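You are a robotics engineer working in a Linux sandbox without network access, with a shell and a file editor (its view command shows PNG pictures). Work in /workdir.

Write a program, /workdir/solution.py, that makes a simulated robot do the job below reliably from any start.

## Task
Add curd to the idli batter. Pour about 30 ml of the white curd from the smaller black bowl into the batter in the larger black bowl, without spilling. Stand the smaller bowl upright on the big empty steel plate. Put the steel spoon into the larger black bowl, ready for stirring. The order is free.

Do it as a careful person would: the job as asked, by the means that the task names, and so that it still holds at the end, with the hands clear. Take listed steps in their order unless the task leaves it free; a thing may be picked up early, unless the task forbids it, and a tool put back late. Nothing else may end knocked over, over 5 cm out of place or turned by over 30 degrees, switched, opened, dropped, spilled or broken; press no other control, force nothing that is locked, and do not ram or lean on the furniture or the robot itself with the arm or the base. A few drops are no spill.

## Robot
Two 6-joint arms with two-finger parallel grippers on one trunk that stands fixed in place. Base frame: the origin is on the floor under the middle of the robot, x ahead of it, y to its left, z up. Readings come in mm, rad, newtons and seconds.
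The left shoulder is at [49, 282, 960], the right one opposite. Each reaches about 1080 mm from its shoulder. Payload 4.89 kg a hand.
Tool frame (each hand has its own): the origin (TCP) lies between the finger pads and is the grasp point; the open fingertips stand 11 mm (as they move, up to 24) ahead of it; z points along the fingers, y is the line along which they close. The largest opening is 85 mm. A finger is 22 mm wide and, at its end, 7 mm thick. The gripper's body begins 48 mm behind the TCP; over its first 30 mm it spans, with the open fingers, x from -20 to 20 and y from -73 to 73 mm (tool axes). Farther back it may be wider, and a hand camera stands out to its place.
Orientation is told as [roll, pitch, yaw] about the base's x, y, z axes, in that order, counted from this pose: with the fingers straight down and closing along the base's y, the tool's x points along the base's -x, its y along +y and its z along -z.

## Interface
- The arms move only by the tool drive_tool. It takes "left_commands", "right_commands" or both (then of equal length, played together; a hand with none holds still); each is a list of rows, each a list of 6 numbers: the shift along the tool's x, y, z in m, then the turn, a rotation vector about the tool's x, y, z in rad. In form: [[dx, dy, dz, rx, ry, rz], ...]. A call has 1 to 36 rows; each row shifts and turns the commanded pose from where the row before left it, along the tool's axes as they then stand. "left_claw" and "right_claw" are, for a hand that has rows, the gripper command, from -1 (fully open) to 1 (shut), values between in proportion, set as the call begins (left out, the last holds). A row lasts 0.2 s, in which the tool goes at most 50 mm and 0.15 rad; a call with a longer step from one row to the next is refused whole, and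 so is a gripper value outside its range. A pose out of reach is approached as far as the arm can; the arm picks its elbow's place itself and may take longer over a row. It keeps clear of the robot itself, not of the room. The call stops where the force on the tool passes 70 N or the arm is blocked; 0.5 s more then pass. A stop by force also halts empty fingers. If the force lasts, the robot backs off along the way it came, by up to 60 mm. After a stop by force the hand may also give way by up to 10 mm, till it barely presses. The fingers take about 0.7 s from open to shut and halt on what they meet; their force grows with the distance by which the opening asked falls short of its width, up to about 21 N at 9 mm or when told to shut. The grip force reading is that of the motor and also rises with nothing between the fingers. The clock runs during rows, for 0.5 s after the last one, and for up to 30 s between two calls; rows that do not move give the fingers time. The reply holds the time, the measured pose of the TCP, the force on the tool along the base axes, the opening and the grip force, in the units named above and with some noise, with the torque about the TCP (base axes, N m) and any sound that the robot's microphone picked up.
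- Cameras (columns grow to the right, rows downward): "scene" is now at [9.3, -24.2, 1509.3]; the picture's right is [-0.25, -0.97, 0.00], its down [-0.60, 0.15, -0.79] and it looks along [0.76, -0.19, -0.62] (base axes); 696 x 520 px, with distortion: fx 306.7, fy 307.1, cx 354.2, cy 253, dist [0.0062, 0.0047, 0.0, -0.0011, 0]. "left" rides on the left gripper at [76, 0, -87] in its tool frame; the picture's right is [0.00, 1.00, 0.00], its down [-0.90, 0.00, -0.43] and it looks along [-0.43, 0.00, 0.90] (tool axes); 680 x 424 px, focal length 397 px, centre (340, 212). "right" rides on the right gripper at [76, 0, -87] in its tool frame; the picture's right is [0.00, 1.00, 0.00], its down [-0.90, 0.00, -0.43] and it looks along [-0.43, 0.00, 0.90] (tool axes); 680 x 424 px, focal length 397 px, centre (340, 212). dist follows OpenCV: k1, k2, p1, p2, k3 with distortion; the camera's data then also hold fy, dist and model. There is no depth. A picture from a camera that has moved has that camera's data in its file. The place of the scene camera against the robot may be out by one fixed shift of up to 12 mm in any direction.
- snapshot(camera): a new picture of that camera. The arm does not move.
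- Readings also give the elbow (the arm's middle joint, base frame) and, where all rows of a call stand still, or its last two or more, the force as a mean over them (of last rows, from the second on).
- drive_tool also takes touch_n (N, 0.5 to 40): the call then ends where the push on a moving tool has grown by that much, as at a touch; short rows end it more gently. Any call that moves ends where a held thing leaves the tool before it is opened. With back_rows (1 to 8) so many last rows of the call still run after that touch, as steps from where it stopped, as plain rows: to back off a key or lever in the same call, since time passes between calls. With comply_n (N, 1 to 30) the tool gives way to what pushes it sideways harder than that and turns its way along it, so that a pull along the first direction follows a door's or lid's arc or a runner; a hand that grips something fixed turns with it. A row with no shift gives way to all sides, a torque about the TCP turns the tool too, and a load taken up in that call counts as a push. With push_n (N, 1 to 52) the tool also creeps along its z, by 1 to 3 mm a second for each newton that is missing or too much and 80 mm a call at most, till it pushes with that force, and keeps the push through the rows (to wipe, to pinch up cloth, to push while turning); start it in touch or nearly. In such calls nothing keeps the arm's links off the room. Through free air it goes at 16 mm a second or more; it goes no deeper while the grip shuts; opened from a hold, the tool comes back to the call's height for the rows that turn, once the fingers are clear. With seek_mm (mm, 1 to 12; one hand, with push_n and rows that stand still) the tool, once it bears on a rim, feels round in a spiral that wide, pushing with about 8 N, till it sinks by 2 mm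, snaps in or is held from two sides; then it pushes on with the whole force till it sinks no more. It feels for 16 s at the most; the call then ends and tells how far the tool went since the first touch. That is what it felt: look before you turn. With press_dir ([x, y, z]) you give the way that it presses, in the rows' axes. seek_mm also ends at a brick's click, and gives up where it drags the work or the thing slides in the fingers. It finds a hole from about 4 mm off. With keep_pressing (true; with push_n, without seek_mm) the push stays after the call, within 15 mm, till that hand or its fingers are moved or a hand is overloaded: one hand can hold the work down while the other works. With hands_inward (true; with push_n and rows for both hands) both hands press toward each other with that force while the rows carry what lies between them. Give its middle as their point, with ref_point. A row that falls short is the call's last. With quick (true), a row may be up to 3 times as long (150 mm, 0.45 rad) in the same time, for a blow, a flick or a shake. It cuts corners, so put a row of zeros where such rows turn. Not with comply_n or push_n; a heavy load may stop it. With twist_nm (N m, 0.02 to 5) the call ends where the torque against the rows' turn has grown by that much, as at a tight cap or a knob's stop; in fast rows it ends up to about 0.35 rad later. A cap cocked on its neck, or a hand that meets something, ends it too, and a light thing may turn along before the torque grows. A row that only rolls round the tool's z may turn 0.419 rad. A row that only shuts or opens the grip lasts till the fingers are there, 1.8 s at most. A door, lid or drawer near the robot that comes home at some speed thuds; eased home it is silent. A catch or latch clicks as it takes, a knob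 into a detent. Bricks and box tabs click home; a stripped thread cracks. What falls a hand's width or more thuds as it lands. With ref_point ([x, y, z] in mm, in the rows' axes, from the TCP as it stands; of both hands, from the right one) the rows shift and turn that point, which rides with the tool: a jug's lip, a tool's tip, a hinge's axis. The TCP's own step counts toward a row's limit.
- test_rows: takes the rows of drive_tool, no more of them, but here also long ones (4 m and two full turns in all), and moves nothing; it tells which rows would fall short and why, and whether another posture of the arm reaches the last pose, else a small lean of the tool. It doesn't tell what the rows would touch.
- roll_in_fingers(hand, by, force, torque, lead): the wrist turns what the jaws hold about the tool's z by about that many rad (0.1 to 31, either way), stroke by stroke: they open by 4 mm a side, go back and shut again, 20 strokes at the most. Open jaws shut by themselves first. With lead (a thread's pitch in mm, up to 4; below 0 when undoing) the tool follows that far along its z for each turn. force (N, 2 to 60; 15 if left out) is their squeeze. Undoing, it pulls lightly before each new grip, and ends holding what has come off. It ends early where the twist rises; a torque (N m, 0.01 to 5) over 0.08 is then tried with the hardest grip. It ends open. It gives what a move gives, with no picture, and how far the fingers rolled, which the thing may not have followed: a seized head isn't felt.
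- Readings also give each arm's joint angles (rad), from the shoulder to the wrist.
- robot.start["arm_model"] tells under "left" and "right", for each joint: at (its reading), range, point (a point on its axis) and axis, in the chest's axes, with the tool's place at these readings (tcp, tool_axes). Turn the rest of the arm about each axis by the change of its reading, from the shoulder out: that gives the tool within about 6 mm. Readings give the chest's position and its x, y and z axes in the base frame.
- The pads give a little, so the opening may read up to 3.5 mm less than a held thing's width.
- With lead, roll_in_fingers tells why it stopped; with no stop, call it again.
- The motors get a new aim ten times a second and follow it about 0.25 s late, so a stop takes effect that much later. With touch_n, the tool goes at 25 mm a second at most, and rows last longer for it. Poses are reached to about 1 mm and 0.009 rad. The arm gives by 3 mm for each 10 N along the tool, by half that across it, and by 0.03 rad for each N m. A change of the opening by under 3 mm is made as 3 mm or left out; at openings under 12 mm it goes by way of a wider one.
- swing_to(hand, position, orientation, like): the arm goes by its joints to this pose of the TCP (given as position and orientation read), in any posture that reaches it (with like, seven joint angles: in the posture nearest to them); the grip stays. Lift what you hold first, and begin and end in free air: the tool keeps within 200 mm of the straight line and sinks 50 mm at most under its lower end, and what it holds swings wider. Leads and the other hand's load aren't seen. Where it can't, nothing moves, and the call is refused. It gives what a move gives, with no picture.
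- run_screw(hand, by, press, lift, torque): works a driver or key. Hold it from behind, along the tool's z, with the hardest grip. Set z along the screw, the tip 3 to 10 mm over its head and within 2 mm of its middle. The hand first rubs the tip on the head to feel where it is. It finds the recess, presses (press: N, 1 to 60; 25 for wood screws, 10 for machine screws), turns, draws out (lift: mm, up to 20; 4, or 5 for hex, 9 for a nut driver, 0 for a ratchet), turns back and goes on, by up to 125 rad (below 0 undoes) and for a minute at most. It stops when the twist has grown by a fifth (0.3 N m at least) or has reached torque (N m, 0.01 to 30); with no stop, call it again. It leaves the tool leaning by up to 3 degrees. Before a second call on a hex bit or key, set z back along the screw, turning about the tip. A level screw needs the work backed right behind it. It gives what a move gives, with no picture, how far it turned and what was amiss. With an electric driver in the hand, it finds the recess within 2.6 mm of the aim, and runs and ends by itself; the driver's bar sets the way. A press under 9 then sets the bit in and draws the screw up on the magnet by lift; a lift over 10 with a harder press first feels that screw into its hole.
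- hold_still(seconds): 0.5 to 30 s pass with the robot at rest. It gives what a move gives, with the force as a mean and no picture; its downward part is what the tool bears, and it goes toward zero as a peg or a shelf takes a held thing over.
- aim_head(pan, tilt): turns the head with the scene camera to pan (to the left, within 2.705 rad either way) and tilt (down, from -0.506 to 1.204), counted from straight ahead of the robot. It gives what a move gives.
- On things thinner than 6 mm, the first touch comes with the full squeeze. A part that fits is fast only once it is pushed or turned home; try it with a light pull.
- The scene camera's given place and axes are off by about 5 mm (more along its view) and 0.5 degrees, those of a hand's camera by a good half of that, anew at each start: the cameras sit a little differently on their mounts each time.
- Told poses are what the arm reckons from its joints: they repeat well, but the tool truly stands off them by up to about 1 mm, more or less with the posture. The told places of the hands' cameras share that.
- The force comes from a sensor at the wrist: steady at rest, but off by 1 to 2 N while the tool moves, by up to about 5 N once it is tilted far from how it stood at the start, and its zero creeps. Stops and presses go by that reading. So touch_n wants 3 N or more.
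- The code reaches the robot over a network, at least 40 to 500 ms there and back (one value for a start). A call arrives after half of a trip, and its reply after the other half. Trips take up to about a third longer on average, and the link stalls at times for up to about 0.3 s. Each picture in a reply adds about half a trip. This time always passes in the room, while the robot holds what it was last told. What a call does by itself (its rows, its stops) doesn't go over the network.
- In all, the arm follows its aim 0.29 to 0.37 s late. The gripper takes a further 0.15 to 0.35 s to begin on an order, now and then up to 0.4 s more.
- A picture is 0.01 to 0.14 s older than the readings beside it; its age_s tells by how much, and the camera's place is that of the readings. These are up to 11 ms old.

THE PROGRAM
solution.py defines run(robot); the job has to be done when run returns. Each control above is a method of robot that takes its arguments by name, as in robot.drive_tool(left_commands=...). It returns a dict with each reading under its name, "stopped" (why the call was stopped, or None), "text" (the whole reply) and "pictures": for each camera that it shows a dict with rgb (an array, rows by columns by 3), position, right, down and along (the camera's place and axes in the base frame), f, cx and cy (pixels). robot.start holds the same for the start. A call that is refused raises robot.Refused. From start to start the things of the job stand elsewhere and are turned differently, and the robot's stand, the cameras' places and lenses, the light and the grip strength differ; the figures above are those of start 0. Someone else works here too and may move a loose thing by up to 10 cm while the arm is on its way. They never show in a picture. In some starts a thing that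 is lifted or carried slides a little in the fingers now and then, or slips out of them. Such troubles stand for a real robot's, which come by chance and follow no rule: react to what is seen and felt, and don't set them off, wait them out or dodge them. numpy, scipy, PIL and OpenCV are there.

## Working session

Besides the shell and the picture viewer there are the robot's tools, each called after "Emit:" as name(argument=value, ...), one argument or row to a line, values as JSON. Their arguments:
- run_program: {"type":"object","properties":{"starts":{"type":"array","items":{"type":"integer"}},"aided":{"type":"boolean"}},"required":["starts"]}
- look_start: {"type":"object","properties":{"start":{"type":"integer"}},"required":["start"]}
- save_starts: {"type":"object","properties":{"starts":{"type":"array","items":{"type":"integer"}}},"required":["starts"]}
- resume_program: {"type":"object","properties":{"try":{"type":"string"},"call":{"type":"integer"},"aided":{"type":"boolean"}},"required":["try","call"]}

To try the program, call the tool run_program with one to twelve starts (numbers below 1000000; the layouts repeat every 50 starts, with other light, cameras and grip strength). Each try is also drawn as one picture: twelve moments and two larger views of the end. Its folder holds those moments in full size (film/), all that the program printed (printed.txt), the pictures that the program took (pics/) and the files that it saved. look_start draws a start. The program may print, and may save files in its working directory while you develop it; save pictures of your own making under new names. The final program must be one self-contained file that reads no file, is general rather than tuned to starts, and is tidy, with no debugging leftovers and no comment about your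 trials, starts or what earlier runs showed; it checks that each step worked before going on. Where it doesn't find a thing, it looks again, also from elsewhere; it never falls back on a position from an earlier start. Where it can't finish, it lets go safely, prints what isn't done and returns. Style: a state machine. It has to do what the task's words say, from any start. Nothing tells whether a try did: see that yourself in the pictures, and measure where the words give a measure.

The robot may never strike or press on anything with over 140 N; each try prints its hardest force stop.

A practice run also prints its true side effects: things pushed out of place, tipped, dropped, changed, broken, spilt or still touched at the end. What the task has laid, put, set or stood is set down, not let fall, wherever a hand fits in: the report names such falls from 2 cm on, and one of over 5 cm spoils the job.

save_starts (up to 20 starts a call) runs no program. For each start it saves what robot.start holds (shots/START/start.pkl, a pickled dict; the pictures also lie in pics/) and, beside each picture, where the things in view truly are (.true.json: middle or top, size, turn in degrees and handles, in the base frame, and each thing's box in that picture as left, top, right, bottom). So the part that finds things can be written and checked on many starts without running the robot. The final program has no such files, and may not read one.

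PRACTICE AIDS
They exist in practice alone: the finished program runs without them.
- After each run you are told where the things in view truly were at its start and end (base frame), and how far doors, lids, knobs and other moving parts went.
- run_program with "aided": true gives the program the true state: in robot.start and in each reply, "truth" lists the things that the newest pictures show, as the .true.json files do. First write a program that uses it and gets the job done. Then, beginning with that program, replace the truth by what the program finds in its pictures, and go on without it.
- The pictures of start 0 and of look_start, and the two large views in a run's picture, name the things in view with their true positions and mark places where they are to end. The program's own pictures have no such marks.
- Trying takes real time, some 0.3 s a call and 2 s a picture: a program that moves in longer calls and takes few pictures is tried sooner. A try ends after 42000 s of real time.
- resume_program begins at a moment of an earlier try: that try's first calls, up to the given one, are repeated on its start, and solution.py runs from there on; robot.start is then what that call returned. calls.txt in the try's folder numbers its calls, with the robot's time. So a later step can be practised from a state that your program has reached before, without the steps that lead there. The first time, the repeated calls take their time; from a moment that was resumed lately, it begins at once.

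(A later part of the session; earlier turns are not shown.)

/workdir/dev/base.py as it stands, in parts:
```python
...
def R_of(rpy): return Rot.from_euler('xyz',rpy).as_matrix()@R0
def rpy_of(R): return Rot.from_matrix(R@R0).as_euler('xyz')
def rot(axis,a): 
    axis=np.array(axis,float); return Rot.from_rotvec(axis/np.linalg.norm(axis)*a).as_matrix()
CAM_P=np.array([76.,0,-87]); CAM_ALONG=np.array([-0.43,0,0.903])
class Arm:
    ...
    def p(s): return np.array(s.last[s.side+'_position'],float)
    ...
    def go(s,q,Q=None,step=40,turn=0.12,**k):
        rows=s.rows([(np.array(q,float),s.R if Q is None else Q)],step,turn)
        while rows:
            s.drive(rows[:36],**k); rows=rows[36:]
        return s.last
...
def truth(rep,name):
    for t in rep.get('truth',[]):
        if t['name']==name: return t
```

```bash
cd /workdir; ls runs/002_start0 runs/002_start0/*/; cut -c1-700 runs/002_start0/printed.txt | tail -n +2; cat runs/002_start0/calls.txt | cut -c1-200
```

```text
runs/002_start0:
calls.txt
film
film.png
log.pkl
pics
printed.txt
solution.py

runs/002_start0/film/:
00_0s.png
01_0s.png
02_5s.png
03_5s.png
04_12s.png
05_12s.png
06_19s.png
07_19s.png
08_25s.png
09_25s.png
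10_29s.png
11_29s.png

runs/002_start0/pics/:
000_left.json
000_left.png
000_right.json
000_right.png
000_scene.json
000_scene.png
018_left.json
018_left.png
t: 2.7
left_position: [812.7, 126.2, 1102.6]
left_orientation: [0.0, 0.0, 0.0]
left_contact_force: [0.4, 0.1, 0.1]
left_wrist_torque: [-0.03, 0.03, 0.0]
left_gripper_width: 85.1
left_grasp_force: 0.1
left_joint angles: [0.206, 0.848, 0.0, 0.456, 1.304, 1.571, 0.206]
left_elbow: [370.9, 348.1, 1241.2]
right_position: [444.0, -168.2, 1216.5]
right_orientation: [0.0, -0.001, -0.002]
right_contact_force: [0.4, 0.0, 0.1]
right_wrist_torque: [-0.02, 0.06, 0.02]
right_gripper_width: 85.1
right_grasp_force: 0.2
right_joint angles: [0.284, -0.108, 0.0, 1.484, 1.377, 1.571, 0.284]
right_elbow: [14.0, -425.9, 1383.1]
left joints allow a turn about the tool's z of: [3.142, -2.793]
chest position: [-0.1, 0.1, 960.1]
chest axes: [[1.0, -0.0001, 0.0], [0.0001, 1.0, 0.0], [0.0, 0.0, 1.0]]
head pan, tilt: [-0.248, 0.667] [] dict_keys(['stopped', 'text', 't', 'left_position', 'left_orientation', 'left_contact_force', 'left_wrist_torque', 'left_gripper_width', 'left_grasp_force', 'left_joint angles', 'left_elbow', 'right_position', 'right_orientation', 'right_contact_force', 'right_wrist_torque', 'right_gripper_width', 'right_grasp_force', 'right_joint angles', 'right_elbow', "left joints allow a turn about the tool's z of", 'chest position', 'chest axes', 'head pan, tilt', 'truth', 'pictures'])
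[ 860.1  124.  1061.6] [-2.00000000e-03 -5.00000000e-03  2.16840434e-19] None
[ 860.5  124.3 1060. ] [ 0.    -0.003  0.   ] None
[896.3 119.9 980.3] [-0.003 -0.498  0.002] None
[721.4 131.7 981.7] [-0.004 -0.501  0.002] None
[807.6 132.8 982.5] [0.004 0.318 0.002] None
[669.  140.3 960.3] [0.    0.436 0.   ] None
[588.6 140.3 973.6] [-3.00000000e-03 -2.97000000e-01  2.16840434e-19] None
[0.3, 0.0, -1.0] [0.01, 0.01, 0.02] 19.0
[0.3, -0.2, -0.8] [0.04, 0.02, 0.03] 21.8
[0.3, -0.1, -0.8] [0.03, 0.01, 0.03] 24.7
[0.2, -0.1, -0.9] [0.02, 0.0, 0.04] 27.5
t: 27.5
left_position: [588.5, 140.2, 973.8]
left_orientation: [-0.002, -0.297, 0.0]
left_contact_force: [0.2, -0.1, -0.9]
left_mean force: [0.29, -0.11, -0.86]
left_wrist_torque: [0.02, 0.0, 0.04]
left_gripper_width: 85.1
left_grasp_force: 0.0
left_joint angles: [0.295, 0.202, 0.0, 1.901, 2.389, 1.653, 0.283]
left_elbow: [140.2, 388.1, 1376.1]
right_position: [443.9, -168.2, 1216.5]
right_orientation: [0.0, -0.001, -0.002]
right_contact_force: [-0.2, -0.6, -0.5]
right_mean force: [-0.17, -0.41, -0.4]
right_wrist_torque: [0.08, -0.03, 0.0]
right_gripper_width: 85.1
right_grasp_force: 0.0
right_joint angles: [0.284, -0.108, 0.0, 1.484, 1.377, 1.571, 0.284]
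right_elbow: [14.0, -425.9, 1383.1]
chest position: [-0.1, 0.1, 960.1]
chest axes: [[1.0, 0.0, 0.0], [0.0, 1.0, 0.0], [0.0, 0.0, 1.0]]
head pan, tilt: [-0.248, 0.667]
{'stopped': None, 'text': 'left hand would fall short: row 1 (row 1: joint 3 at its end (1 is at the shoulder); short by 131.0 mm and 0.0 rad; no clear posture reaches the last pose from here)', 'left hand would fall short': 'row 1 (row 1: joint 3 at its end (1 is at the shoulder); short by 131.0 mm and 0.0 rad; no clear posture reaches the last pose from here)', 'truth': [{'name': 'small black bowl', 'centre': [966.0, 120.0, 890.0], 'size': [90.0, 89.0, 44.0], 'yaw': -7.0, 'tilt': 0, 'foot_top_z': [868.0, 912.0]}, {'name': 'large black bowl', 'centre': [791.0, 132.0, 894.0], 'size': [112.0, 111.0, 51.0], 'yaw': -72.0, 'tilt': 0, 'foot_top_z': [868.0, 919.0]}, {'name': 'large steel plate', '
dict_keys(['stopped', 'text', 'taken', 'truth', 'pictures']) taken
1 2.7 s drive_tool
2 4.1 s drive_tool
3 5.2 s drive_tool
4 7.2 s drive_tool
5 9.1 s drive_tool
6 12.0 s drive_tool
7 13.8 s drive_tool
8 16.1 s drive_tool
9 19.0 s hold_still
10 21.8 s hold_still
11 24.7 s hold_still
12 27.5 s hold_still
13 27.9 s test_rows
14 28.2 s snapshot
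```

```bash
cd /workdir; cat dev/base.py > solution.py; cat >> solution.py <<'E'
def run(robot):
    L=Arm(robot,'left'); Rr=Arm(robot,'right')
    s=np.array(truth(robot.start,'small black bowl')['centre']); b=np.array(truth(robot.start,'large black bowl')['centre'])
    sp=np.array(truth(robot.start,'steel spoon')['centre']); pl=np.array(truth(robot.start,'large steel plate')['centre'])
    def look(t,d,rpy,A=L):
        A.look(t,d,R_of(rpy)); r=robot.snapshot(camera=A.side); print(A.p,rpy_of(A.R))
    look((s+b)/2,330,[0,0,0])
    look(s,190,[0,0,0])
    look(s,190,[0,0.44,0])
    look(s,200,[0,-0.7,0])
    look(b,220,[0,-0.7,0])
    look(b,200,[0,0.44,0])
    look(sp,170,[0,0.44,0])
    look(sp,180,[0,-0.3,0])
    look(sp,180,[0,-0.3,1.3])
    look(pl,300,[0,0.44,0],Rr)
    look(pl,300,[0,-0.3,0],Rr)
E
cat > dev/mont.py <<'E'
import sys,glob
from PIL import Image, ImageDraw
def mont(files,out,cols=2,scale=1.0,crop=None):
    ims=[Image.open(f).convert('RGB') for f in files]
    if crop: ims=[i.crop(crop) for i in ims]
    w=int(max(i.width for i in ims)*scale); h=int(max(i.height for i in ims)*scale)
    W=Image.new('RGB',(w*cols,h*((len(ims)+cols-1)//cols)))
    for k,i in enumerate(ims):
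        i=i.resize((int(i.width*scale),int(i.height*scale)),Image.LANCZOS)
        ImageDraw.Draw(i).text((3,3),'/'.join(files[k].split('/')[-3:]).replace('/pics',''),fill=(0,255,0))
        W.paste(i,(w*(k%cols),h*(k//cols)))
    W.save(out)
if __name__=='__main__':
    mont(sys.argv[3:],'m.png',int(sys.argv[1]),float(sys.argv[2]))
E
```

```text
(no output)
```

Emit:
run_program(
  starts=[3],
  aided=true,
)

```text
start 3: the program ran to its end; ended at 32 s after 22 calls; force stops 0; side effects: none; picture: runs/003_start3/film.png
truly, at the start (base frame, mm): small black bowl middle [835.0, 233.0, 890.0], turned -86.0 degrees; large black bowl middle [688.0, 183.0, 894.0], turned -119.0 degrees; large steel plate middle [575.0, -190.0, 880.0], turned -90.0 degrees; steel spoon middle [559.0, 23.0, 872.0], turned -88.0 degrees; long spoon middle [593.0, 364.0, 880.0], turned -142.0 degrees; drink stirrer middle [598.0, 369.0, 884.0], turned 179.0 degrees; green chilli middle [705.0, -86.0, 891.0], turned 83.0 degrees; long spoon middle [598.0, 394.0, 870.0], turned -163.0 degrees; long spoon middle [593.0, 418.0, 880.0], turned 152.0 degrees; green chilli middle [712.0, -98.0, 884.0], turned 176.0 degrees; green chilli middle [702.0, -88.0, 876.0], turned 93.0 degrees; long spoon middle [641.0, 369.0, 875.0], turned -21.0 degrees; green chilli middle [713.0, -76.0, 882.0], turned -5.0 degrees; green chilli middle [726.0, -85.0, 890.0], turned -85.0 degrees; yellow dish middle [712.0, -89.0, 881.0], turned -90.0 degrees; green chilli middle [711.0, -88.0, 876.0], turned 90.0 degrees
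truly, at the end (base frame, mm): large black bowl middle [688.0, 183.0, 894.0], turned -119.0 degrees; large steel plate middle [575.0, -190.0, 880.0], turned -90.0 degrees; steel spoon middle [559.0, 23.0, 872.0], turned -88.0 degrees; red bowl middle [675.0, 17.0, 888.0], turned -90.0 degrees; green chilli middle [705.0, -86.0, 891.0], turned 83.0 degrees; green chilli middle [713.0, -76.0, 882.0], turned -5.0 degrees; green chilli middle [702.0, -88.0, 876.0], turned 93.0 degrees; yellow dish middle [712.0, -89.0, 881.0], turned -90.0 degrees; green chilli middle [711.0, -88.0, 876.0], turned 90.0 degrees; green chilli middle [712.0, -98.0, 884.0], turned 176.0 degrees; green chilli middle [726.0, -85.0, 890.0], turned -85.0 degrees; green chilli middle [722.0, -89.0, 876.0], turned 90.0 degrees; clay bowl middle [862.0, 29.0, 897.0], turned -90.0 degrees; dal pouch middle [576.0, -435.0, 860.0], turned -94.0 degrees; oil bowl middle [867.0, -131.0, 900.0], turned 82.0 degrees; long spoon middle [593.0, 364.0, 880.0], turned -142.0 degrees
[ 695.5  208.3 1102.4] [0.001 0.    0.   ]
[829.  233.2 974.6] [0.    0.002 0.   ]
[851.9 233.2 971.7] [-3.00000000e-03  2.69000000e-01  2.16840434e-19]
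[767.1 233.  955.4] [ 0.    -0.695  0.   ]
[602.1 183.7 966.3] [ 0.    -0.705  0.   ]
[718.2 182.  983.3] [ 0.002  0.439 -0.002]
[590.4  22.8 931. ] [0.005 0.441 0.007]
[536.   23.1 943.9] [-0.007 -0.3    0.004]
[546.9   7.4 943.6] [ 0.002 -0.304  0.899]
[ 605.3 -189.5 1069.1] [-0.001  0.44  -0.002]
[ 469.4 -190.6 1040.2] [ 0.004 -0.299  0.   ]
```

```bash
cd /workdir; ls runs/003_start3/pics/*.png; python3 dev/mont.py 2 1 $(ls runs/003_start3/pics/*.png | grep -v 000_ | head -6)
```

```text
runs/003_start3/pics/000_left.png
runs/003_start3/pics/000_right.png
runs/003_start3/pics/000_scene.png
runs/003_start3/pics/002_left.png
runs/003_start3/pics/004_left.png
runs/003_start3/pics/007_left.png
runs/003_start3/pics/010_left.png
runs/003_start3/pics/012_left.png
runs/003_start3/pics/015_left.png
runs/003_start3/pics/017_left.png
runs/003_start3/pics/020_left.png
runs/003_start3/pics/022_left.png
runs/003_start3/pics/025_right.png
runs/003_start3/pics/027_right.png
```

View /workdir/m.png

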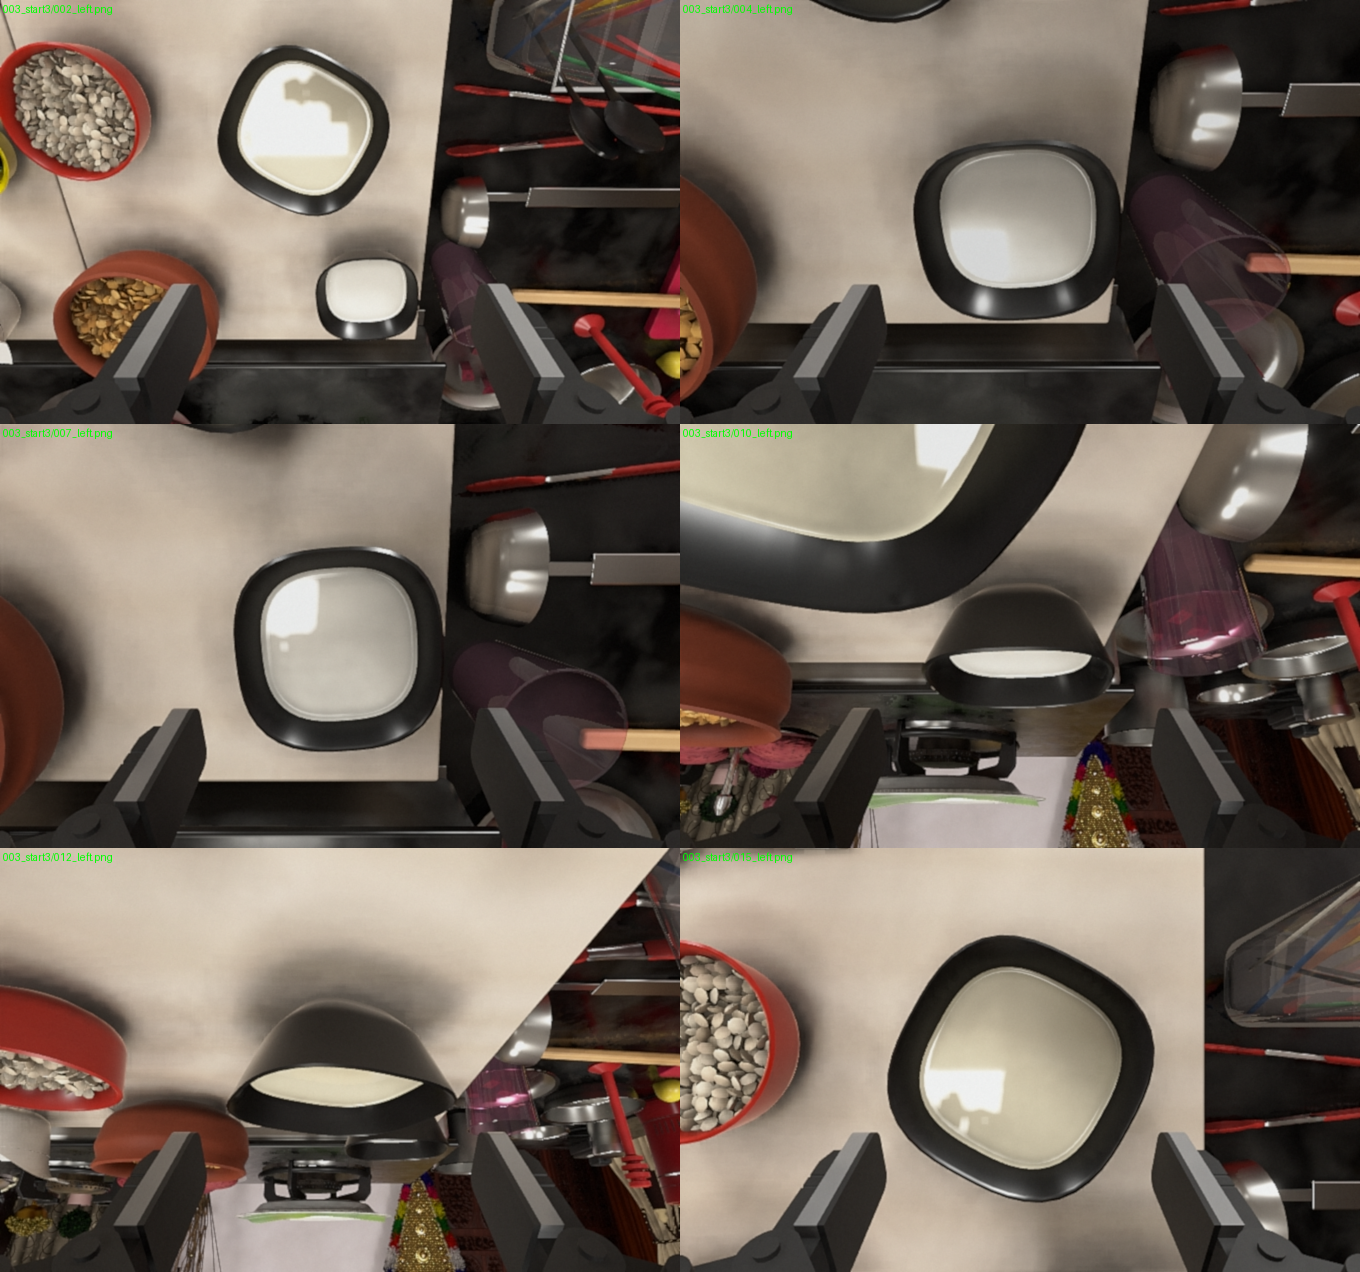

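```bash
cd /workdir; python3 dev/mont.py 2 1 $(ls runs/003_start3/pics/*.png | grep -v 000_ | tail -5)
```

```text
(no output)
```

View /workdir/m.png

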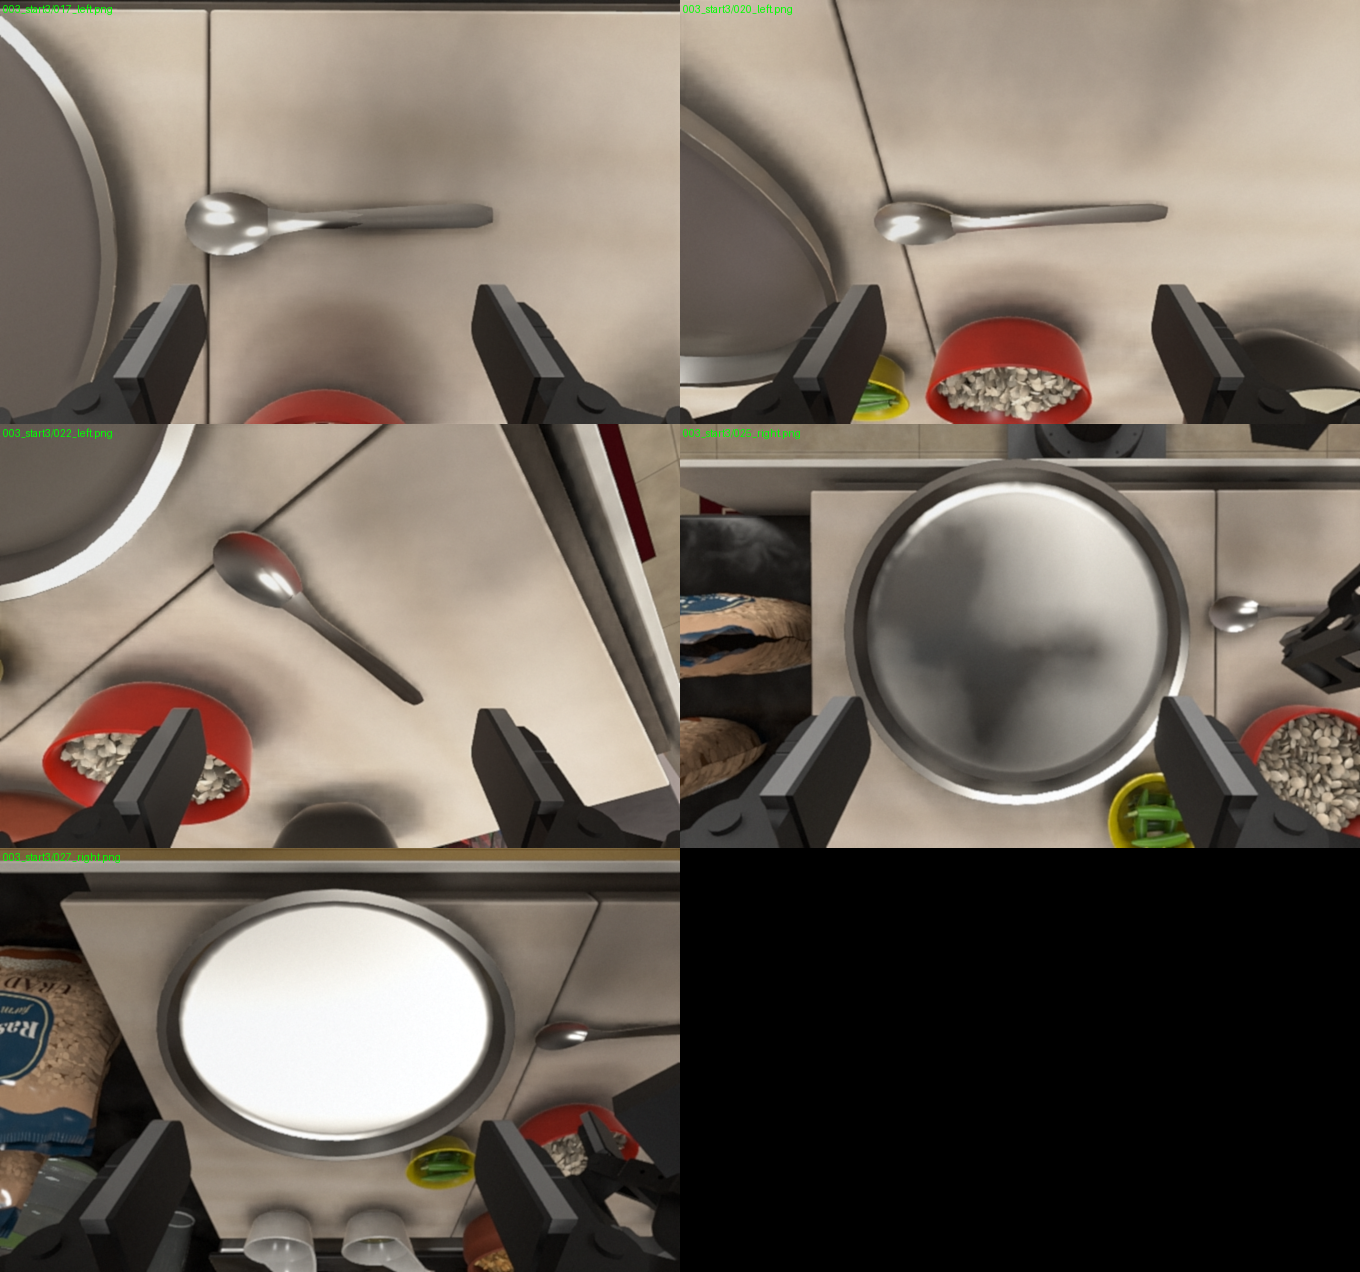

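```bash
cd /workdir; cat > dev/cam.py <<'E'
import json, numpy as np, cv2
from scipy import ndimage as ndi
def load(path):
    d=json.load(open(path.replace('.png','.json')))
    for k in ['position','right','down','along']: d[k]=np.array(d[k],float)
    d['rgb']=cv2.imread(path)[:,:,::-1].copy()
    return d
def project(c,P):
    Q=np.asarray(P,float)-c['position']
    z=Q@c['along']; x=Q@c['right']/z; y=Q@c['down']/z
    if 'dist' in c:
        k1,k2,p1,p2,k3=c['dist']; r2=x*x+y*y; k=1+k1*r2+k2*r2**2+k3*r2**3
        x,y=x*k+2*p1*x*y+p2*(r2+2*x*x), y*k+p1*(r2+2*y*y)+2*p2*x*y
    return np.stack([c['cx']+c['f']*x,c['cy']+c.get('fy',c['f'])*y],-1)
def ground(c,uv,z):
    uv=np.asarray(uv,float)
    d=c['along']+((uv[...,0]-c['cx'])/c['f'])[...,None]*c['right']+((uv[...,1]-c['cy'])/c.get('fy',c['f']))[...,None]*c['down']
    return c['position']+d*((z-c['position'][2])/d[...,2])[...,None]
def sample(img,uv):
    return ndi.map_coordinates(img,[uv[...,1],uv[...,0]],order=1,mode='nearest')
E
cat > dev/shape.py <<'E'
import sys; sys.path.insert(0,'dev')
from cam import *
from scipy.optimize import least_squares
import matplotlib; matplotlib.use('Agg'); import matplotlib.pyplot as plt
fig,ax=plt.subplots(2,2,figsize=(14,9))
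for k,(f,c0,zr) in enumerate([('015',(688,183),919),('007',(835,233),912)]):
    c=load(f'runs/003_start3/pics/{f}_left.png'); g=c['rgb'].astype(float).mean(2)
    ph=np.radians(np.arange(0,360,2.)); rr=np.arange(15,75,0.1)
    P=np.stack([c0[0]+np.cos(ph)[:,None]*rr,c0[1]+np.sin(ph)[:,None]*rr,np.full((len(ph),len(rr)),zr)],-1)
    S=sample(g,project(c,P)); ax[k,0].imshow(S.T,extent=(0,360,75,15),aspect='auto',cmap='gray')
    D=ndi.gaussian_filter1d(S,3,axis=1,order=1)
    i=D.argmin(1); o=np.array([j+20+D[a,j+20:].argmax() for a,j in enumerate(i)])
    for name,idx in (('in',i),('out',o)):
        x=c0[0]+np.cos(ph)*rr[idx]; y=c0[1]+np.sin(ph)*rr[idx]
        def res(p):
            dx=x-p[0];dy=y-p[1];a=np.arctan2(dy,dx)-p[2]
            return np.hypot(dx,dy)-p[3]*(abs(np.cos(a))**p[4]+abs(np.sin(a))**p[4])**(-1/p[4])
        s=min((least_squares(res,[*c0,y0,40,3],loss='soft_l1',f_scale=.2) for y0 in (0,.5,1)),key=lambda s:s.cost)
        print(f,name,s.x.round(2),np.degrees(s.x[2]),np.median(abs(s.fun)))
        ax[k,1].plot(np.degrees(ph),s.fun.clip(-1,1),label=name)
plt.savefig('m.png')
E
python3 -c "import matplotlib" ; python3 dev/shape.py
```

```text
Traceback (most recent call last):
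  File "<string>", line 1, in <module>
    import matplotlib
ModuleNotFoundError: No module named 'matplotlib'
Traceback (most recent call last):
  File "/workdir/dev/shape.py", line 4, in <module>
    import matplotlib; matplotlib.use('Agg'); import matplotlib.pyplot as plt
    ^^^^^^^^^^^^^^^^^
ModuleNotFoundError: No module named 'matplotlib'
```

```bash
cd /workdir; sed -i '/matplotlib/d;/plt\./d;s/; ax\[k,0\].*//;s/ax\[k,1\].*/print(np.round(s.fun[::3],1).tolist())/' dev/shape.py; python3 dev/shape.py; python3 -c "
from PIL import Image
a=Image.open('runs/003_start3/pics/007_left.png').crop((225,110,455,340)).resize((690,690),Image.BICUBIC)
b=Image.open('runs/003_start3/pics/010_left.png').crop((225,110,455,340)).resize((690,690),Image.BICUBIC)
W=Image.new('RGB',(1380,690));W.paste(a,(0,0));W.paste(b,(690,0));W=W.point(lambda v:255*(v/255)**.7);W.save('m.png')"
```

```text
015 in [ 6.9014e+02  1.8317e+02 -5.0000e-01  4.1180e+01  2.7800e+00] -28.59930242457497 0.04676586035910901
[-0.0, 0.0, -0.1, -0.1, -0.1, -0.0, 0.0, 0.0, 0.0, 0.0, 0.0, 0.1, -0.0, 0.0, -0.1, 0.0, -0.1, -0.0, -0.0, 0.0, 0.0, 0.0, 0.0, -0.0, 0.0, -0.0, 0.0, 0.0, 0.0, -0.0, -0.0, 0.0, 0.1, 0.0, -0.0, -0.1, 0.1, 0.1, -0.0, 0.1, -0.0, 0.1, -0.0, 0.1, -0.0, -0.1, -0.0, -0.0, -0.0, -0.0, 25.1, -0.1, -0.1, -0.2, -0.0, -0.1, -0.0, -0.0, 12.7, 13.0]
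015 out [690.5  183.27   1.07  54.3    2.78] 61.33662632102498 0.05461154664141077
[-0.0, -0.0, -0.1, -0.0, -0.0, 0.0, -0.0, -0.0, -0.0, -0.1, 0.1, 0.0, -0.1, -0.1, -0.1, -0.0, 0.1, -0.1, -0.1, -0.0, 0.1, 0.0, 0.0, 0.1, 0.1, 0.1, 0.0, 0.0, 0.1, 0.1, 0.1, 0.0, -0.1, 0.0, 0.2, 0.0, -0.0, -0.1, -0.0, -0.1, -0.1, -0.0, 0.0, -0.0, -0.1, -0.1, -0.0, -0.0, 0.0, -0.0, 12.7, -0.1, 0.0, 0.0, -0.0, 0.1, 0.1, -2.4, 0.9, 0.9]Traceback (most recent call last):
  File "/workdir/dev/shape.py", line 10, in <module>
    i=D.argmin(1); o=np.array([j+20+D[a,j+20:].argmax() for a,j in enumerate(i)])
                                    ~~~~~~~~~~~~~~~~~^^
ValueError: attempt to get argmax of an empty sequence
```

View /workdir/m.png

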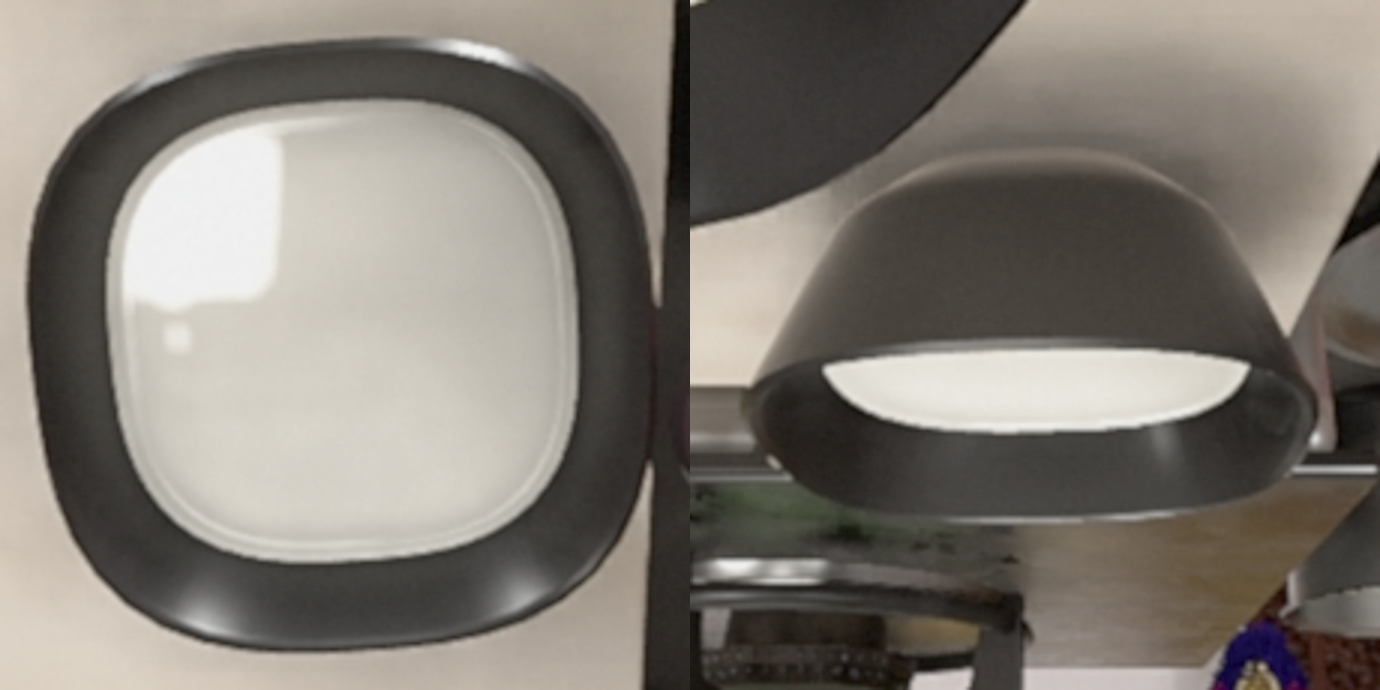

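View /workdir/runs/003_start3/film.png

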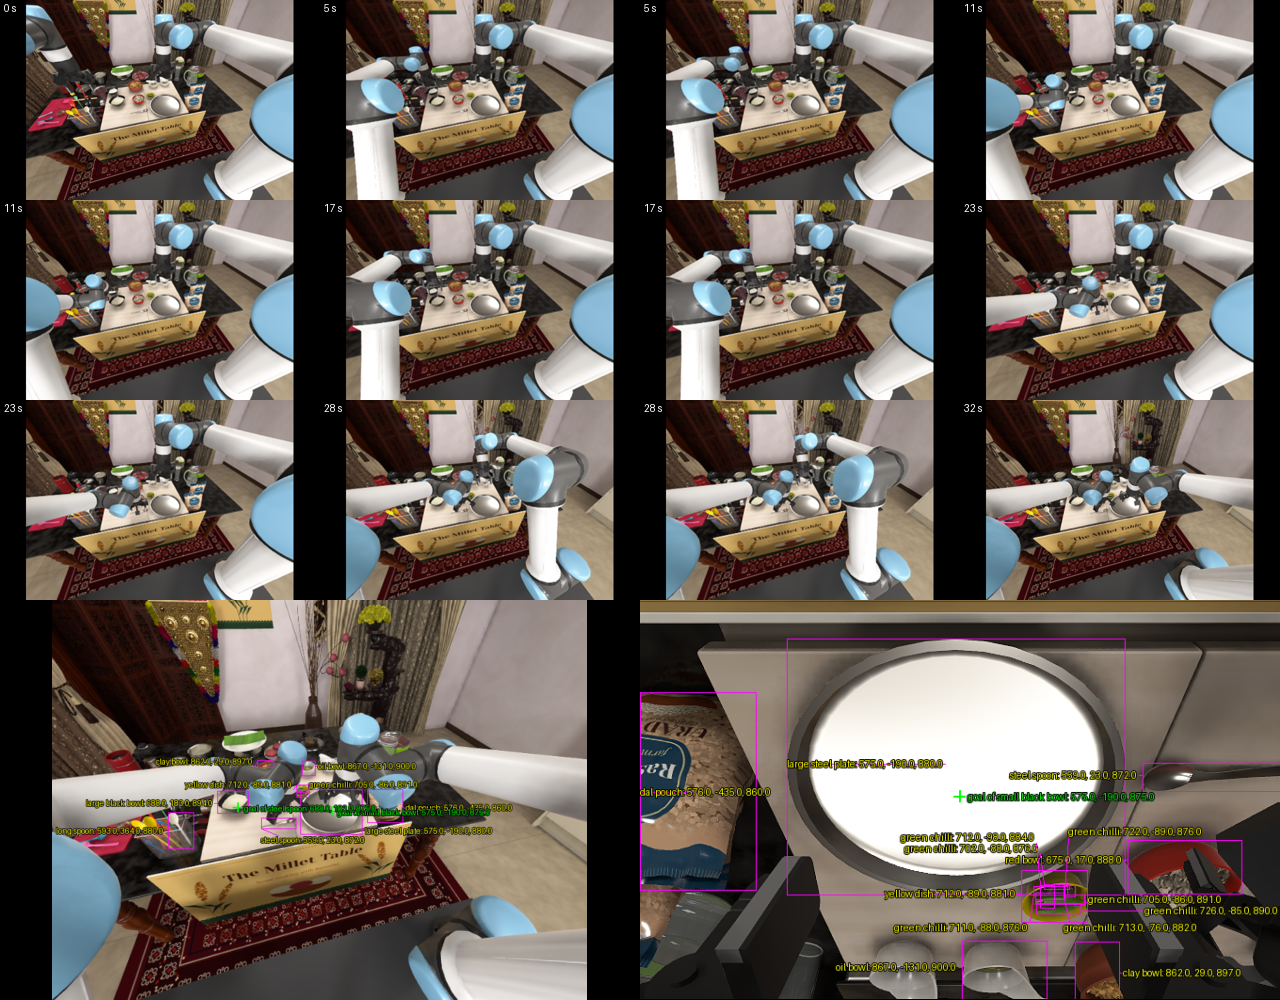

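```bash
cd /workdir; cat > dev/kin.py <<'E'
class Chain:
    def __init__(s,start,side):
        m=start['arm_model'][side]; keep=[i for i,a in enumerate(m['axis']) if np.linalg.norm(a)>0.5]
        s.keep=keep
        A=np.array(start['chest axes'],float).T; o=np.array(start['chest position'],float)
        s.at=np.array(m['at'])[keep]; s.range=np.array(m['range'])[keep]
        s.axis=np.array(m['axis'])[keep]@A.T; s.axis/=np.linalg.norm(s.axis,axis=1)[:,None]
        s.point=np.array(m['point'])[keep]@A.T+o; s.tcp=A@np.array(m['tcp'])+o
        s.R=A@np.array(m['tool_axes']).T
    def fk(s,q):
        R=np.eye(3); t=np.zeros(3); pts=[]; ax=[]
        for a,p,d in zip(s.axis,s.point,q-s.at):
            pts.append(R@p+t); ax.append(R@a)
            T=cv2.Rodrigues(a*d)[0]; t=t+R@(p-T@p); R=R@T
        return R@s.tcp+t,R@s.R,np.array(pts),np.array(ax)
    def ik(s,p,R,q):
        q=q.copy()
        for it in range(40):
            P,Q,pts,ax=s.fk(q)
            e=np.r_[(p-P)/300,cv2.Rodrigues(R@Q.T)[0].ravel()]
            if np.abs(e).max()<1e-3: return q
            J=np.vstack([np.cross(ax,P-pts).T/300,ax.T])
            d=J.T@np.linalg.solve(J@J.T+1e-3*np.eye(6),e)
            q+=d*min(1,0.4/np.abs(d).max())
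        return None
E
cat dev/base.py dev/kin.py > /tmp/t.py; cat >> /tmp/t.py <<'E'
np.set_printoptions(precision=2,suppress=True,linewidth=200)
st=pickle.load(open('shots/0/start.pkl','rb')); C=Chain(st,'left')
for r in pickle.load(open('runs/002_start0/log.pkl','rb'))[:8]:
    q=np.array(r['left_joint angles'])[C.keep]; P,Q,pts,ax=C.fk(q); print(P-r['left_position'],rpy_of(Q)-r['left_orientation'],q)
for pos in [(925,130,905),(800,230,905),(640,-215,912),(560,130,960),(760,180,960)]:
  print(pos)
  for az in range(-90,91,30):
    out=''
    for lean in (25,0,-30):
        d=np.array([np.cos(np.radians(az)),np.sin(np.radians(az)),0])
        R=rot(np.cross(d,[0,0,1]),np.radians(lean))@R_of([0,0,np.radians(az)+(np.pi/2 if az<0 else -np.pi/2)])
        q=C.ik(np.array(pos,float),R,C.at)
        out+=f'{str(q):42s} z{C.fk(q)[2][3:5,2].round()} ' if q is not None else ' '*58
    print(az,out)
E
python3 /tmp/t.py
```

```text
[-0.19 -0.23 -0.12] [0. 0. 0.] [0.21 0.85 0.46 1.3  1.57 0.21]
[-0.11 -0.19 -0.03] [ 0.  0. -0.] [0.2  1.12 0.03 1.16 1.57 0.2 ]
[-0.53 -0.49 -0.24] [-0.  0. -0.] [0.2  1.13 0.03 1.16 1.57 0.2 ]
[-0.   -0.41 -0.13] [-0. -0. -0.] [0.22 0.8  1.06 2.35 1.67 0.2 ]
[0.17 1.05 0.24] [-0. -0.  0.] [0.27 0.43 1.68 2.59 1.7  0.24]
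[-0.22  0.24 -0.97] [-0.  0.  0.] [0.18 1.21 0.02 0.92 1.52 0.17]
[-0.25 -0.37  0.38] [-0. -0. -0.] [0.2  0.7  1.03 1.3  1.49 0.18]
[-0.16 -0.09  0.6 ] [-0. -0.  0.] [0.29 0.2  1.9  2.39 1.65 0.28]
(925, 130, 905)
-90 [0.06 1.13 0.5  1.65 1.14 0.07]            z[1122. 1122.]                                                                                                                     
-60 [0.08 0.97 0.85 2.09 1.22 0.65]            z[1099. 1099.]                                                                                                                     
-30 [0.13 0.93 0.98 2.32 1.41 1.21]            z[1085. 1085.]                                                                                                                     
0 [ 0.2   0.94  0.96  2.33  1.65 -1.39]      z[1083. 1083.]                                                                                                                     
30 [ 0.26  1.02  0.79  2.13  1.87 -0.84]      z[1093. 1093.]                                                                                                                     
60 [ 0.29  1.2   0.38  1.68  1.99 -0.26]      z[1113. 1113.]                                                                                                                     
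90                                                                                                                     [0.04 1.11 0.55 1.69 1.05 0.05]            z[1112. 1112.] 
(800, 230, 905)
-90 [-0.06  0.7   1.28  1.96  1.14 -0.07]      z[1127. 1127.] [0.08 0.73 1.18 1.91 1.57 0.08]            z[1147. 1147.] [0.23 0.84 1.02 1.74 2.08 0.26]            z[1128. 1128.] 
-60 [-0.05  0.63  1.48  2.32  1.19  0.52]      z[1104. 1104.] [0.08 0.73 1.18 1.91 1.57 0.6 ]            z[1147. 1147.] [0.2  1.01 0.66 1.3  1.96 0.79]            z[1150. 1150.] 
-30 [0.01 0.6  1.59 2.57 1.36 1.1 ]            z[1087. 1087.] [0.08 0.73 1.18 1.91 1.57 1.12]            z[1147. 1147.] [0.14 1.18 0.29 0.98 1.76 1.23]            z[1162. 1162.] 
0 [ 0.09  0.6   1.58  2.62  1.61 -1.49]      z[1082. 1082.] [ 0.08  0.73  1.18  1.91  1.57 -1.5 ]      z[1147. 1147.] [ 0.06  1.2   0.24  0.92  1.54 -1.51]      z[1165. 1165.] 
30 [ 0.16  0.65  1.49  2.48  1.84 -0.93]      z[1090. 1090.] [ 0.08  0.73  1.18  1.91  1.57 -0.97]      z[1147. 1147.] [-0.01  1.02  0.6   1.16  1.32 -1.11]      z[1159. 1159.] 
60 [ 0.2   0.72  1.3   2.17  1.98 -0.35]      z[1110. 1110.] [ 0.08  0.73  1.18  1.91  1.57 -0.45]      z[1147. 1147.] [-0.06  0.85  0.97  1.51  1.14 -0.65]      z[1145. 1145.] 
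90 [0.21 0.82 1.05 1.78 2.   0.23]            z[1134. 1134.] [0.08 0.73 1.18 1.91 1.57 0.08]            z[1147. 1147.] [-0.09  0.7   1.3   1.95  1.05 -0.1 ]      z[1120. 1120.] 
(640, -215, 912)
-90 [0.57 0.83 1.11 2.18 1.21 0.62]            z[1107. 1107.] [0.67 1.01 0.65 1.66 1.57 0.67]            z[1154. 1154.]                                                           
-60 [0.62 0.79 1.22 2.41 1.4  1.18]            z[1092. 1092.] [0.67 1.01 0.65 1.66 1.57 1.2 ]            z[1154. 1154.]                                                           
-30 [0.69 0.8  1.21 2.44 1.64 1.73]            z[1090. 1090.] [0.67 1.01 0.65 1.66 1.57 1.72]            z[1154. 1154.]                                                           
0 [ 0.76  0.86  1.07  2.26  1.87 -0.86]      z[1099. 1099.] [ 0.67  1.01  0.65  1.66  1.57 -0.9 ]      z[1154. 1154.]                                                           
30 [ 0.79  0.97  0.81  1.9   1.99 -0.28]      z[1120. 1120.] [ 0.67  1.01  0.65  1.66  1.57 -0.37]      z[1154. 1154.] [ 0.55  1.21  0.27  1.21  1.12 -0.56]      z[1148. 1148.] 
60 [0.79 1.2  0.3  1.38 1.99 0.29]            z[1144. 1144.] [0.67 1.01 0.65 1.66 1.57 0.15]            z[1154. 1154.] [0.53 0.93 0.89 1.82 1.05 0.01]            z[1121. 1121.] 
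90                                                           [0.67 1.01 0.65 1.66 1.57 0.67]            z[1154. 1154.] [0.55 0.81 1.17 2.28 1.13 0.62]            z[1093. 1093.] 
(560, 130, 960)
-90 [0.11 0.19 1.92 2.16 1.14 0.12]            z[1174. 1174.] [0.29 0.26 1.76 2.02 1.57 0.29]            z[1202. 1202.] [0.48 0.42 1.54 1.71 2.03 0.54]            z[1195. 1195.] 
-60 [0.15 0.14 2.06 2.48 1.23 0.72]            z[1152. 1152.] [0.29 0.26 1.76 2.02 1.57 0.82]            z[1202. 1202.] [0.42 0.51 1.37 1.44 1.87 1.01]            z[1212. 1212.] 
-30 [0.24 0.14 2.1  2.66 1.45 1.31]            z[1139. 1139.] [0.29 0.26 1.76 2.02 1.57 1.34]            z[1202. 1202.] [0.33 0.55 1.29 1.32 1.67 1.4 ]            z[1219. 1219.] 
0 [ 0.35  0.17  2.06  2.64  1.72 -1.25]      z[1139. 1139.] [ 0.29  0.26  1.76  2.02  1.57 -1.28]      z[1202. 1202.] [ 0.24  0.51  1.34  1.35  1.45 -1.36]      z[1219. 1219.] 
30 [ 0.44  0.23  1.94  2.43  1.93 -0.66]      z[1154. 1154.] [ 0.29  0.26  1.76  2.02  1.57 -0.76]      z[1202. 1202.] [ 0.15  0.42  1.5   1.51  1.25 -0.96]      z[1211. 1211.] 
60 [ 0.47  0.31  1.77  2.1   2.01 -0.06]      z[1177. 1177.] [ 0.29  0.26  1.76  2.02  1.57 -0.23]      z[1202. 1202.] [ 0.09  0.3   1.73  1.79  1.1  -0.49]      z[1193. 1193.] 
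90 [0.45 0.39 1.58 1.77 1.96 0.49]            z[1199. 1199.] [0.29 0.26 1.76 2.02 1.57 0.29]            z[1202. 1202.] [0.07 0.19 1.95 2.18 1.05 0.08]            z[1166. 1166.] 
(760, 180, 960)
-90 [0.01 0.58 1.34 1.93 1.13 0.01]            z[1179. 1179.] [0.15 0.63 1.21 1.83 1.57 0.15]            z[1202. 1202.] [0.31 0.76 1.01 1.61 2.07 0.35]            z[1187. 1187.] 
-60 [0.03 0.5  1.53 2.28 1.2  0.6 ]            z[1156. 1156.] [0.15 0.63 1.21 1.83 1.57 0.67]            z[1202. 1202.] [0.26 0.93 0.66 1.2  1.93 0.86]            z[1208. 1208.] 
-30 [0.09 0.48 1.62 2.5  1.39 1.17]            z[1141. 1141.] [0.15 0.63 1.21 1.83 1.57 1.2 ]            z[1202. 1202.] [0.2  1.07 0.37 0.93 1.73 1.29]            z[1218. 1218.] 
0 [ 0.17  0.49  1.61  2.53  1.64 -1.41]      z[1138. 1138.] [ 0.15  0.63  1.21  1.83  1.57 -1.42]      z[1202. 1202.] [ 0.13  1.05  0.4   0.93  1.51 -1.46]      z[1219. 1219.] 
30 [ 0.25  0.54  1.5   2.36  1.87 -0.85]      z[1148. 1148.] [ 0.15  0.63  1.21  1.83  1.57 -0.9 ]      z[1202. 1202.] [ 0.06  0.9   0.71  1.15  1.29 -1.05]      z[1213. 1213.] 
60 [ 0.28  0.62  1.3   2.04  1.99 -0.26]      z[1168. 1168.] [ 0.15  0.63  1.21  1.83  1.57 -0.38]      z[1202. 1202.] [ 0.    0.72  1.06  1.5   1.12 -0.59]      z[1197. 1197.] 
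90 [0.28 0.74 1.05 1.65 1.99 0.31]            z[1192. 1192.] [0.15 0.63 1.21 1.83 1.57 0.15]            z[1202. 1202.] [-0.02  0.58  1.37  1.94  1.05 -0.02]      z[1171. 1171.] 
```

```bash
cd /workdir; cat dev/base.py dev/kin.py > solution.py; cat >> solution.py <<'E'
def run(robot):
    L=Arm(robot,'left'); Rr=Arm(robot,'right'); C=Chain(robot.start,'left')
    Rr.go([350,-450,1250])
    s=np.array(truth(robot.start,'small black bowl')['centre']); b=np.array(truth(robot.start,'large black bowl')['centre'])
    L.go([700,200,1150])
    for name,t in (('s',s),('b',b)):
        for yaw,pitch,d in [(-1.5,0.44,190),(-1.5,0,200),(-1.5,-0.45,260),(0,0.2,200),(0,-0.4,250),(1.5,0.44,190),(1.5,0,200),(1.5,-0.45,260),(2.7,0.44,190),(2.7,0.0,210),(1.0,0.3,300)]:
            R=R_of([0,pitch,yaw]); p=t-R@(CAM_P+CAM_ALONG*d)
            q=C.ik(p,R,np.array(L.last['left_joint angles'])[C.keep])
            if q is None: print('skip',name,yaw,pitch); continue
            L.go(L.p+[0,0,max(0,1020-L.p[2])]); L.go([*p[:2],max(p[2],1020)],R); L.go(p,R); robot.snapshot(camera='left'); print(name,yaw,pitch,L.p,rpy_of(L.R).round(2))
E
```

```text
(no output)
```

Emit:
run_program(
  starts=[10],
  aided=true,
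)

```text
start 10: the program ran to its end; ended at 128 s after 90 calls; force stops 0; side effects: none; picture: runs/004_start10/film.png
truly, at the start (base frame, mm): small black bowl middle [835.0, 233.0, 890.0], turned -86.0 degrees; large black bowl middle [696.0, 160.0, 894.0], turned 0.0 degrees; large steel plate middle [575.0, -190.0, 880.0], turned -90.0 degrees; steel spoon middle [565.0, 263.0, 872.0], turned 7.0 degrees; long spoon middle [593.0, 364.0, 880.0], turned -142.0 degrees; drink stirrer middle [598.0, 369.0, 884.0], turned 179.0 degrees; long spoon middle [593.0, 418.0, 880.0], turned 152.0 degrees; long spoon middle [598.0, 394.0, 870.0], turned -163.0 degrees; long spoon middle [592.0, 448.0, 880.0], turned 164.0 degrees; drink stirrer middle [652.0, 418.0, 898.0], turned 11.0 degrees; long spoon middle [641.0, 369.0, 875.0], turned -21.0 degrees; long spoon middle [642.0, 398.0, 874.0], turned -29.0 degrees; long spoon middle [602.0, 433.0, 861.0], turned -161.0 degrees; long spoon middle [647.0, 457.0, 880.0], turned 28.0 degrees; green chilli middle [705.0, -86.0, 891.0], turned 83.0 degrees; green chilli middle [712.0, -98.0, 884.0], turned 176.0 degrees
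truly, at the end (base frame, mm): small black bowl middle [835.0, 233.0, 890.0], turned -86.0 degrees; large black bowl middle [696.0, 160.0, 894.0], turned 0.0 degrees; large steel plate middle [575.0, -190.0, 880.0], turned -90.0 degrees; steel spoon middle [565.0, 263.0, 872.0], turned 7.0 degrees; red bowl middle [675.0, 17.0, 888.0], turned -90.0 degrees; long spoon middle [641.0, 369.0, 875.0], turned -21.0 degrees; long spoon middle [593.0, 364.0, 880.0], turned -142.0 degrees; clay bowl middle [862.0, 29.0, 897.0], turned -90.0 degrees; drink stirrer middle [598.0, 369.0, 884.0], turned 179.0 degrees; long spoon middle [642.0, 398.0, 874.0], turned -29.0 degrees; drink stirrer middle [652.0, 418.0, 898.0], turned 11.0 degrees; green chilli middle [713.0, -76.0, 882.0], turned -5.0 degrees; long spoon middle [598.0, 394.0, 870.0], turned -163.0 degrees; green chilli middle [726.0, -85.0, 890.0], turned -85.0 degrees; green chilli middle [705.0, -86.0, 891.0], turned 83.0 degrees; yellow dish middle [712.0, -88.0, 881.0], turned -90.0 degrees
s -1.5 0.44 [837.3 202.8 969. ] [-0.    0.44 -1.5 ]
s -1.5 0 [834.6 242.9 983.8] [ 0.   0.  -1.5]
s -1.5 -0.45 [ 828.4  330.2 1008.7] [-0.   -0.45 -1.5 ]
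s 0 0.2 [842.6 233.3 983.3] [0.  0.2 0. ]
s 0 -0.4 [ 752.4  233.6 1006. ] [-0.  -0.4 -0. ]
s 1.5 0.44 [836.7 264.  969.2] [-0.    0.44  1.5 ]
s 1.5 0 [833.9 222.7 983.9] [ 0.01 -0.    1.5 ]
s 1.5 -0.45 [ 828.   137.4 1007.5] [-0.   -0.46  1.5 ]
s 2.7 0.44 [806.8 246.2 969. ] [-0.    0.44  2.7 ]
s 2.7 0.0 [847.6 226.3 993.6] [0.  0.  2.7]
s 1.0 0.3 [ 837.7  235.9 1081.5] [0.  0.3 1. ]
b -1.5 0.44 [697.9 129.4 972.4] [-0.    0.44 -1.5 ]
b -1.5 0 [694.3 169.9 987.7] [-0.01  0.   -1.5 ]
b -1.5 -0.45 [ 689.1  256.2 1010.8] [ 0.   -0.45 -1.5 ]
b 0 0.2 [704.7 160.3 988. ] [ 0.   0.2 -0. ]
b 0 -0.4 [ 613.4  159.7 1010.2] [ 0.  -0.4  0. ]
b 1.5 0.44 [697.8 190.8 973.4] [0.   0.44 1.5 ]
b 1.5 0 [695.8 150.2 987.1] [-0.  -0.   1.5]
b 1.5 -0.45 [ 689.2   63.8 1010.8] [-0.   -0.45  1.5 ]
b 2.7 0.44 [666.8 173.4 972.4] [-0.    0.44  2.69]
b 2.7 0.0 [709.5 154.3 997.2] [-0.  -0.   2.7]
b 1.0 0.3 [ 698.   163.1 1085.9] [0.  0.3 1. ]
```

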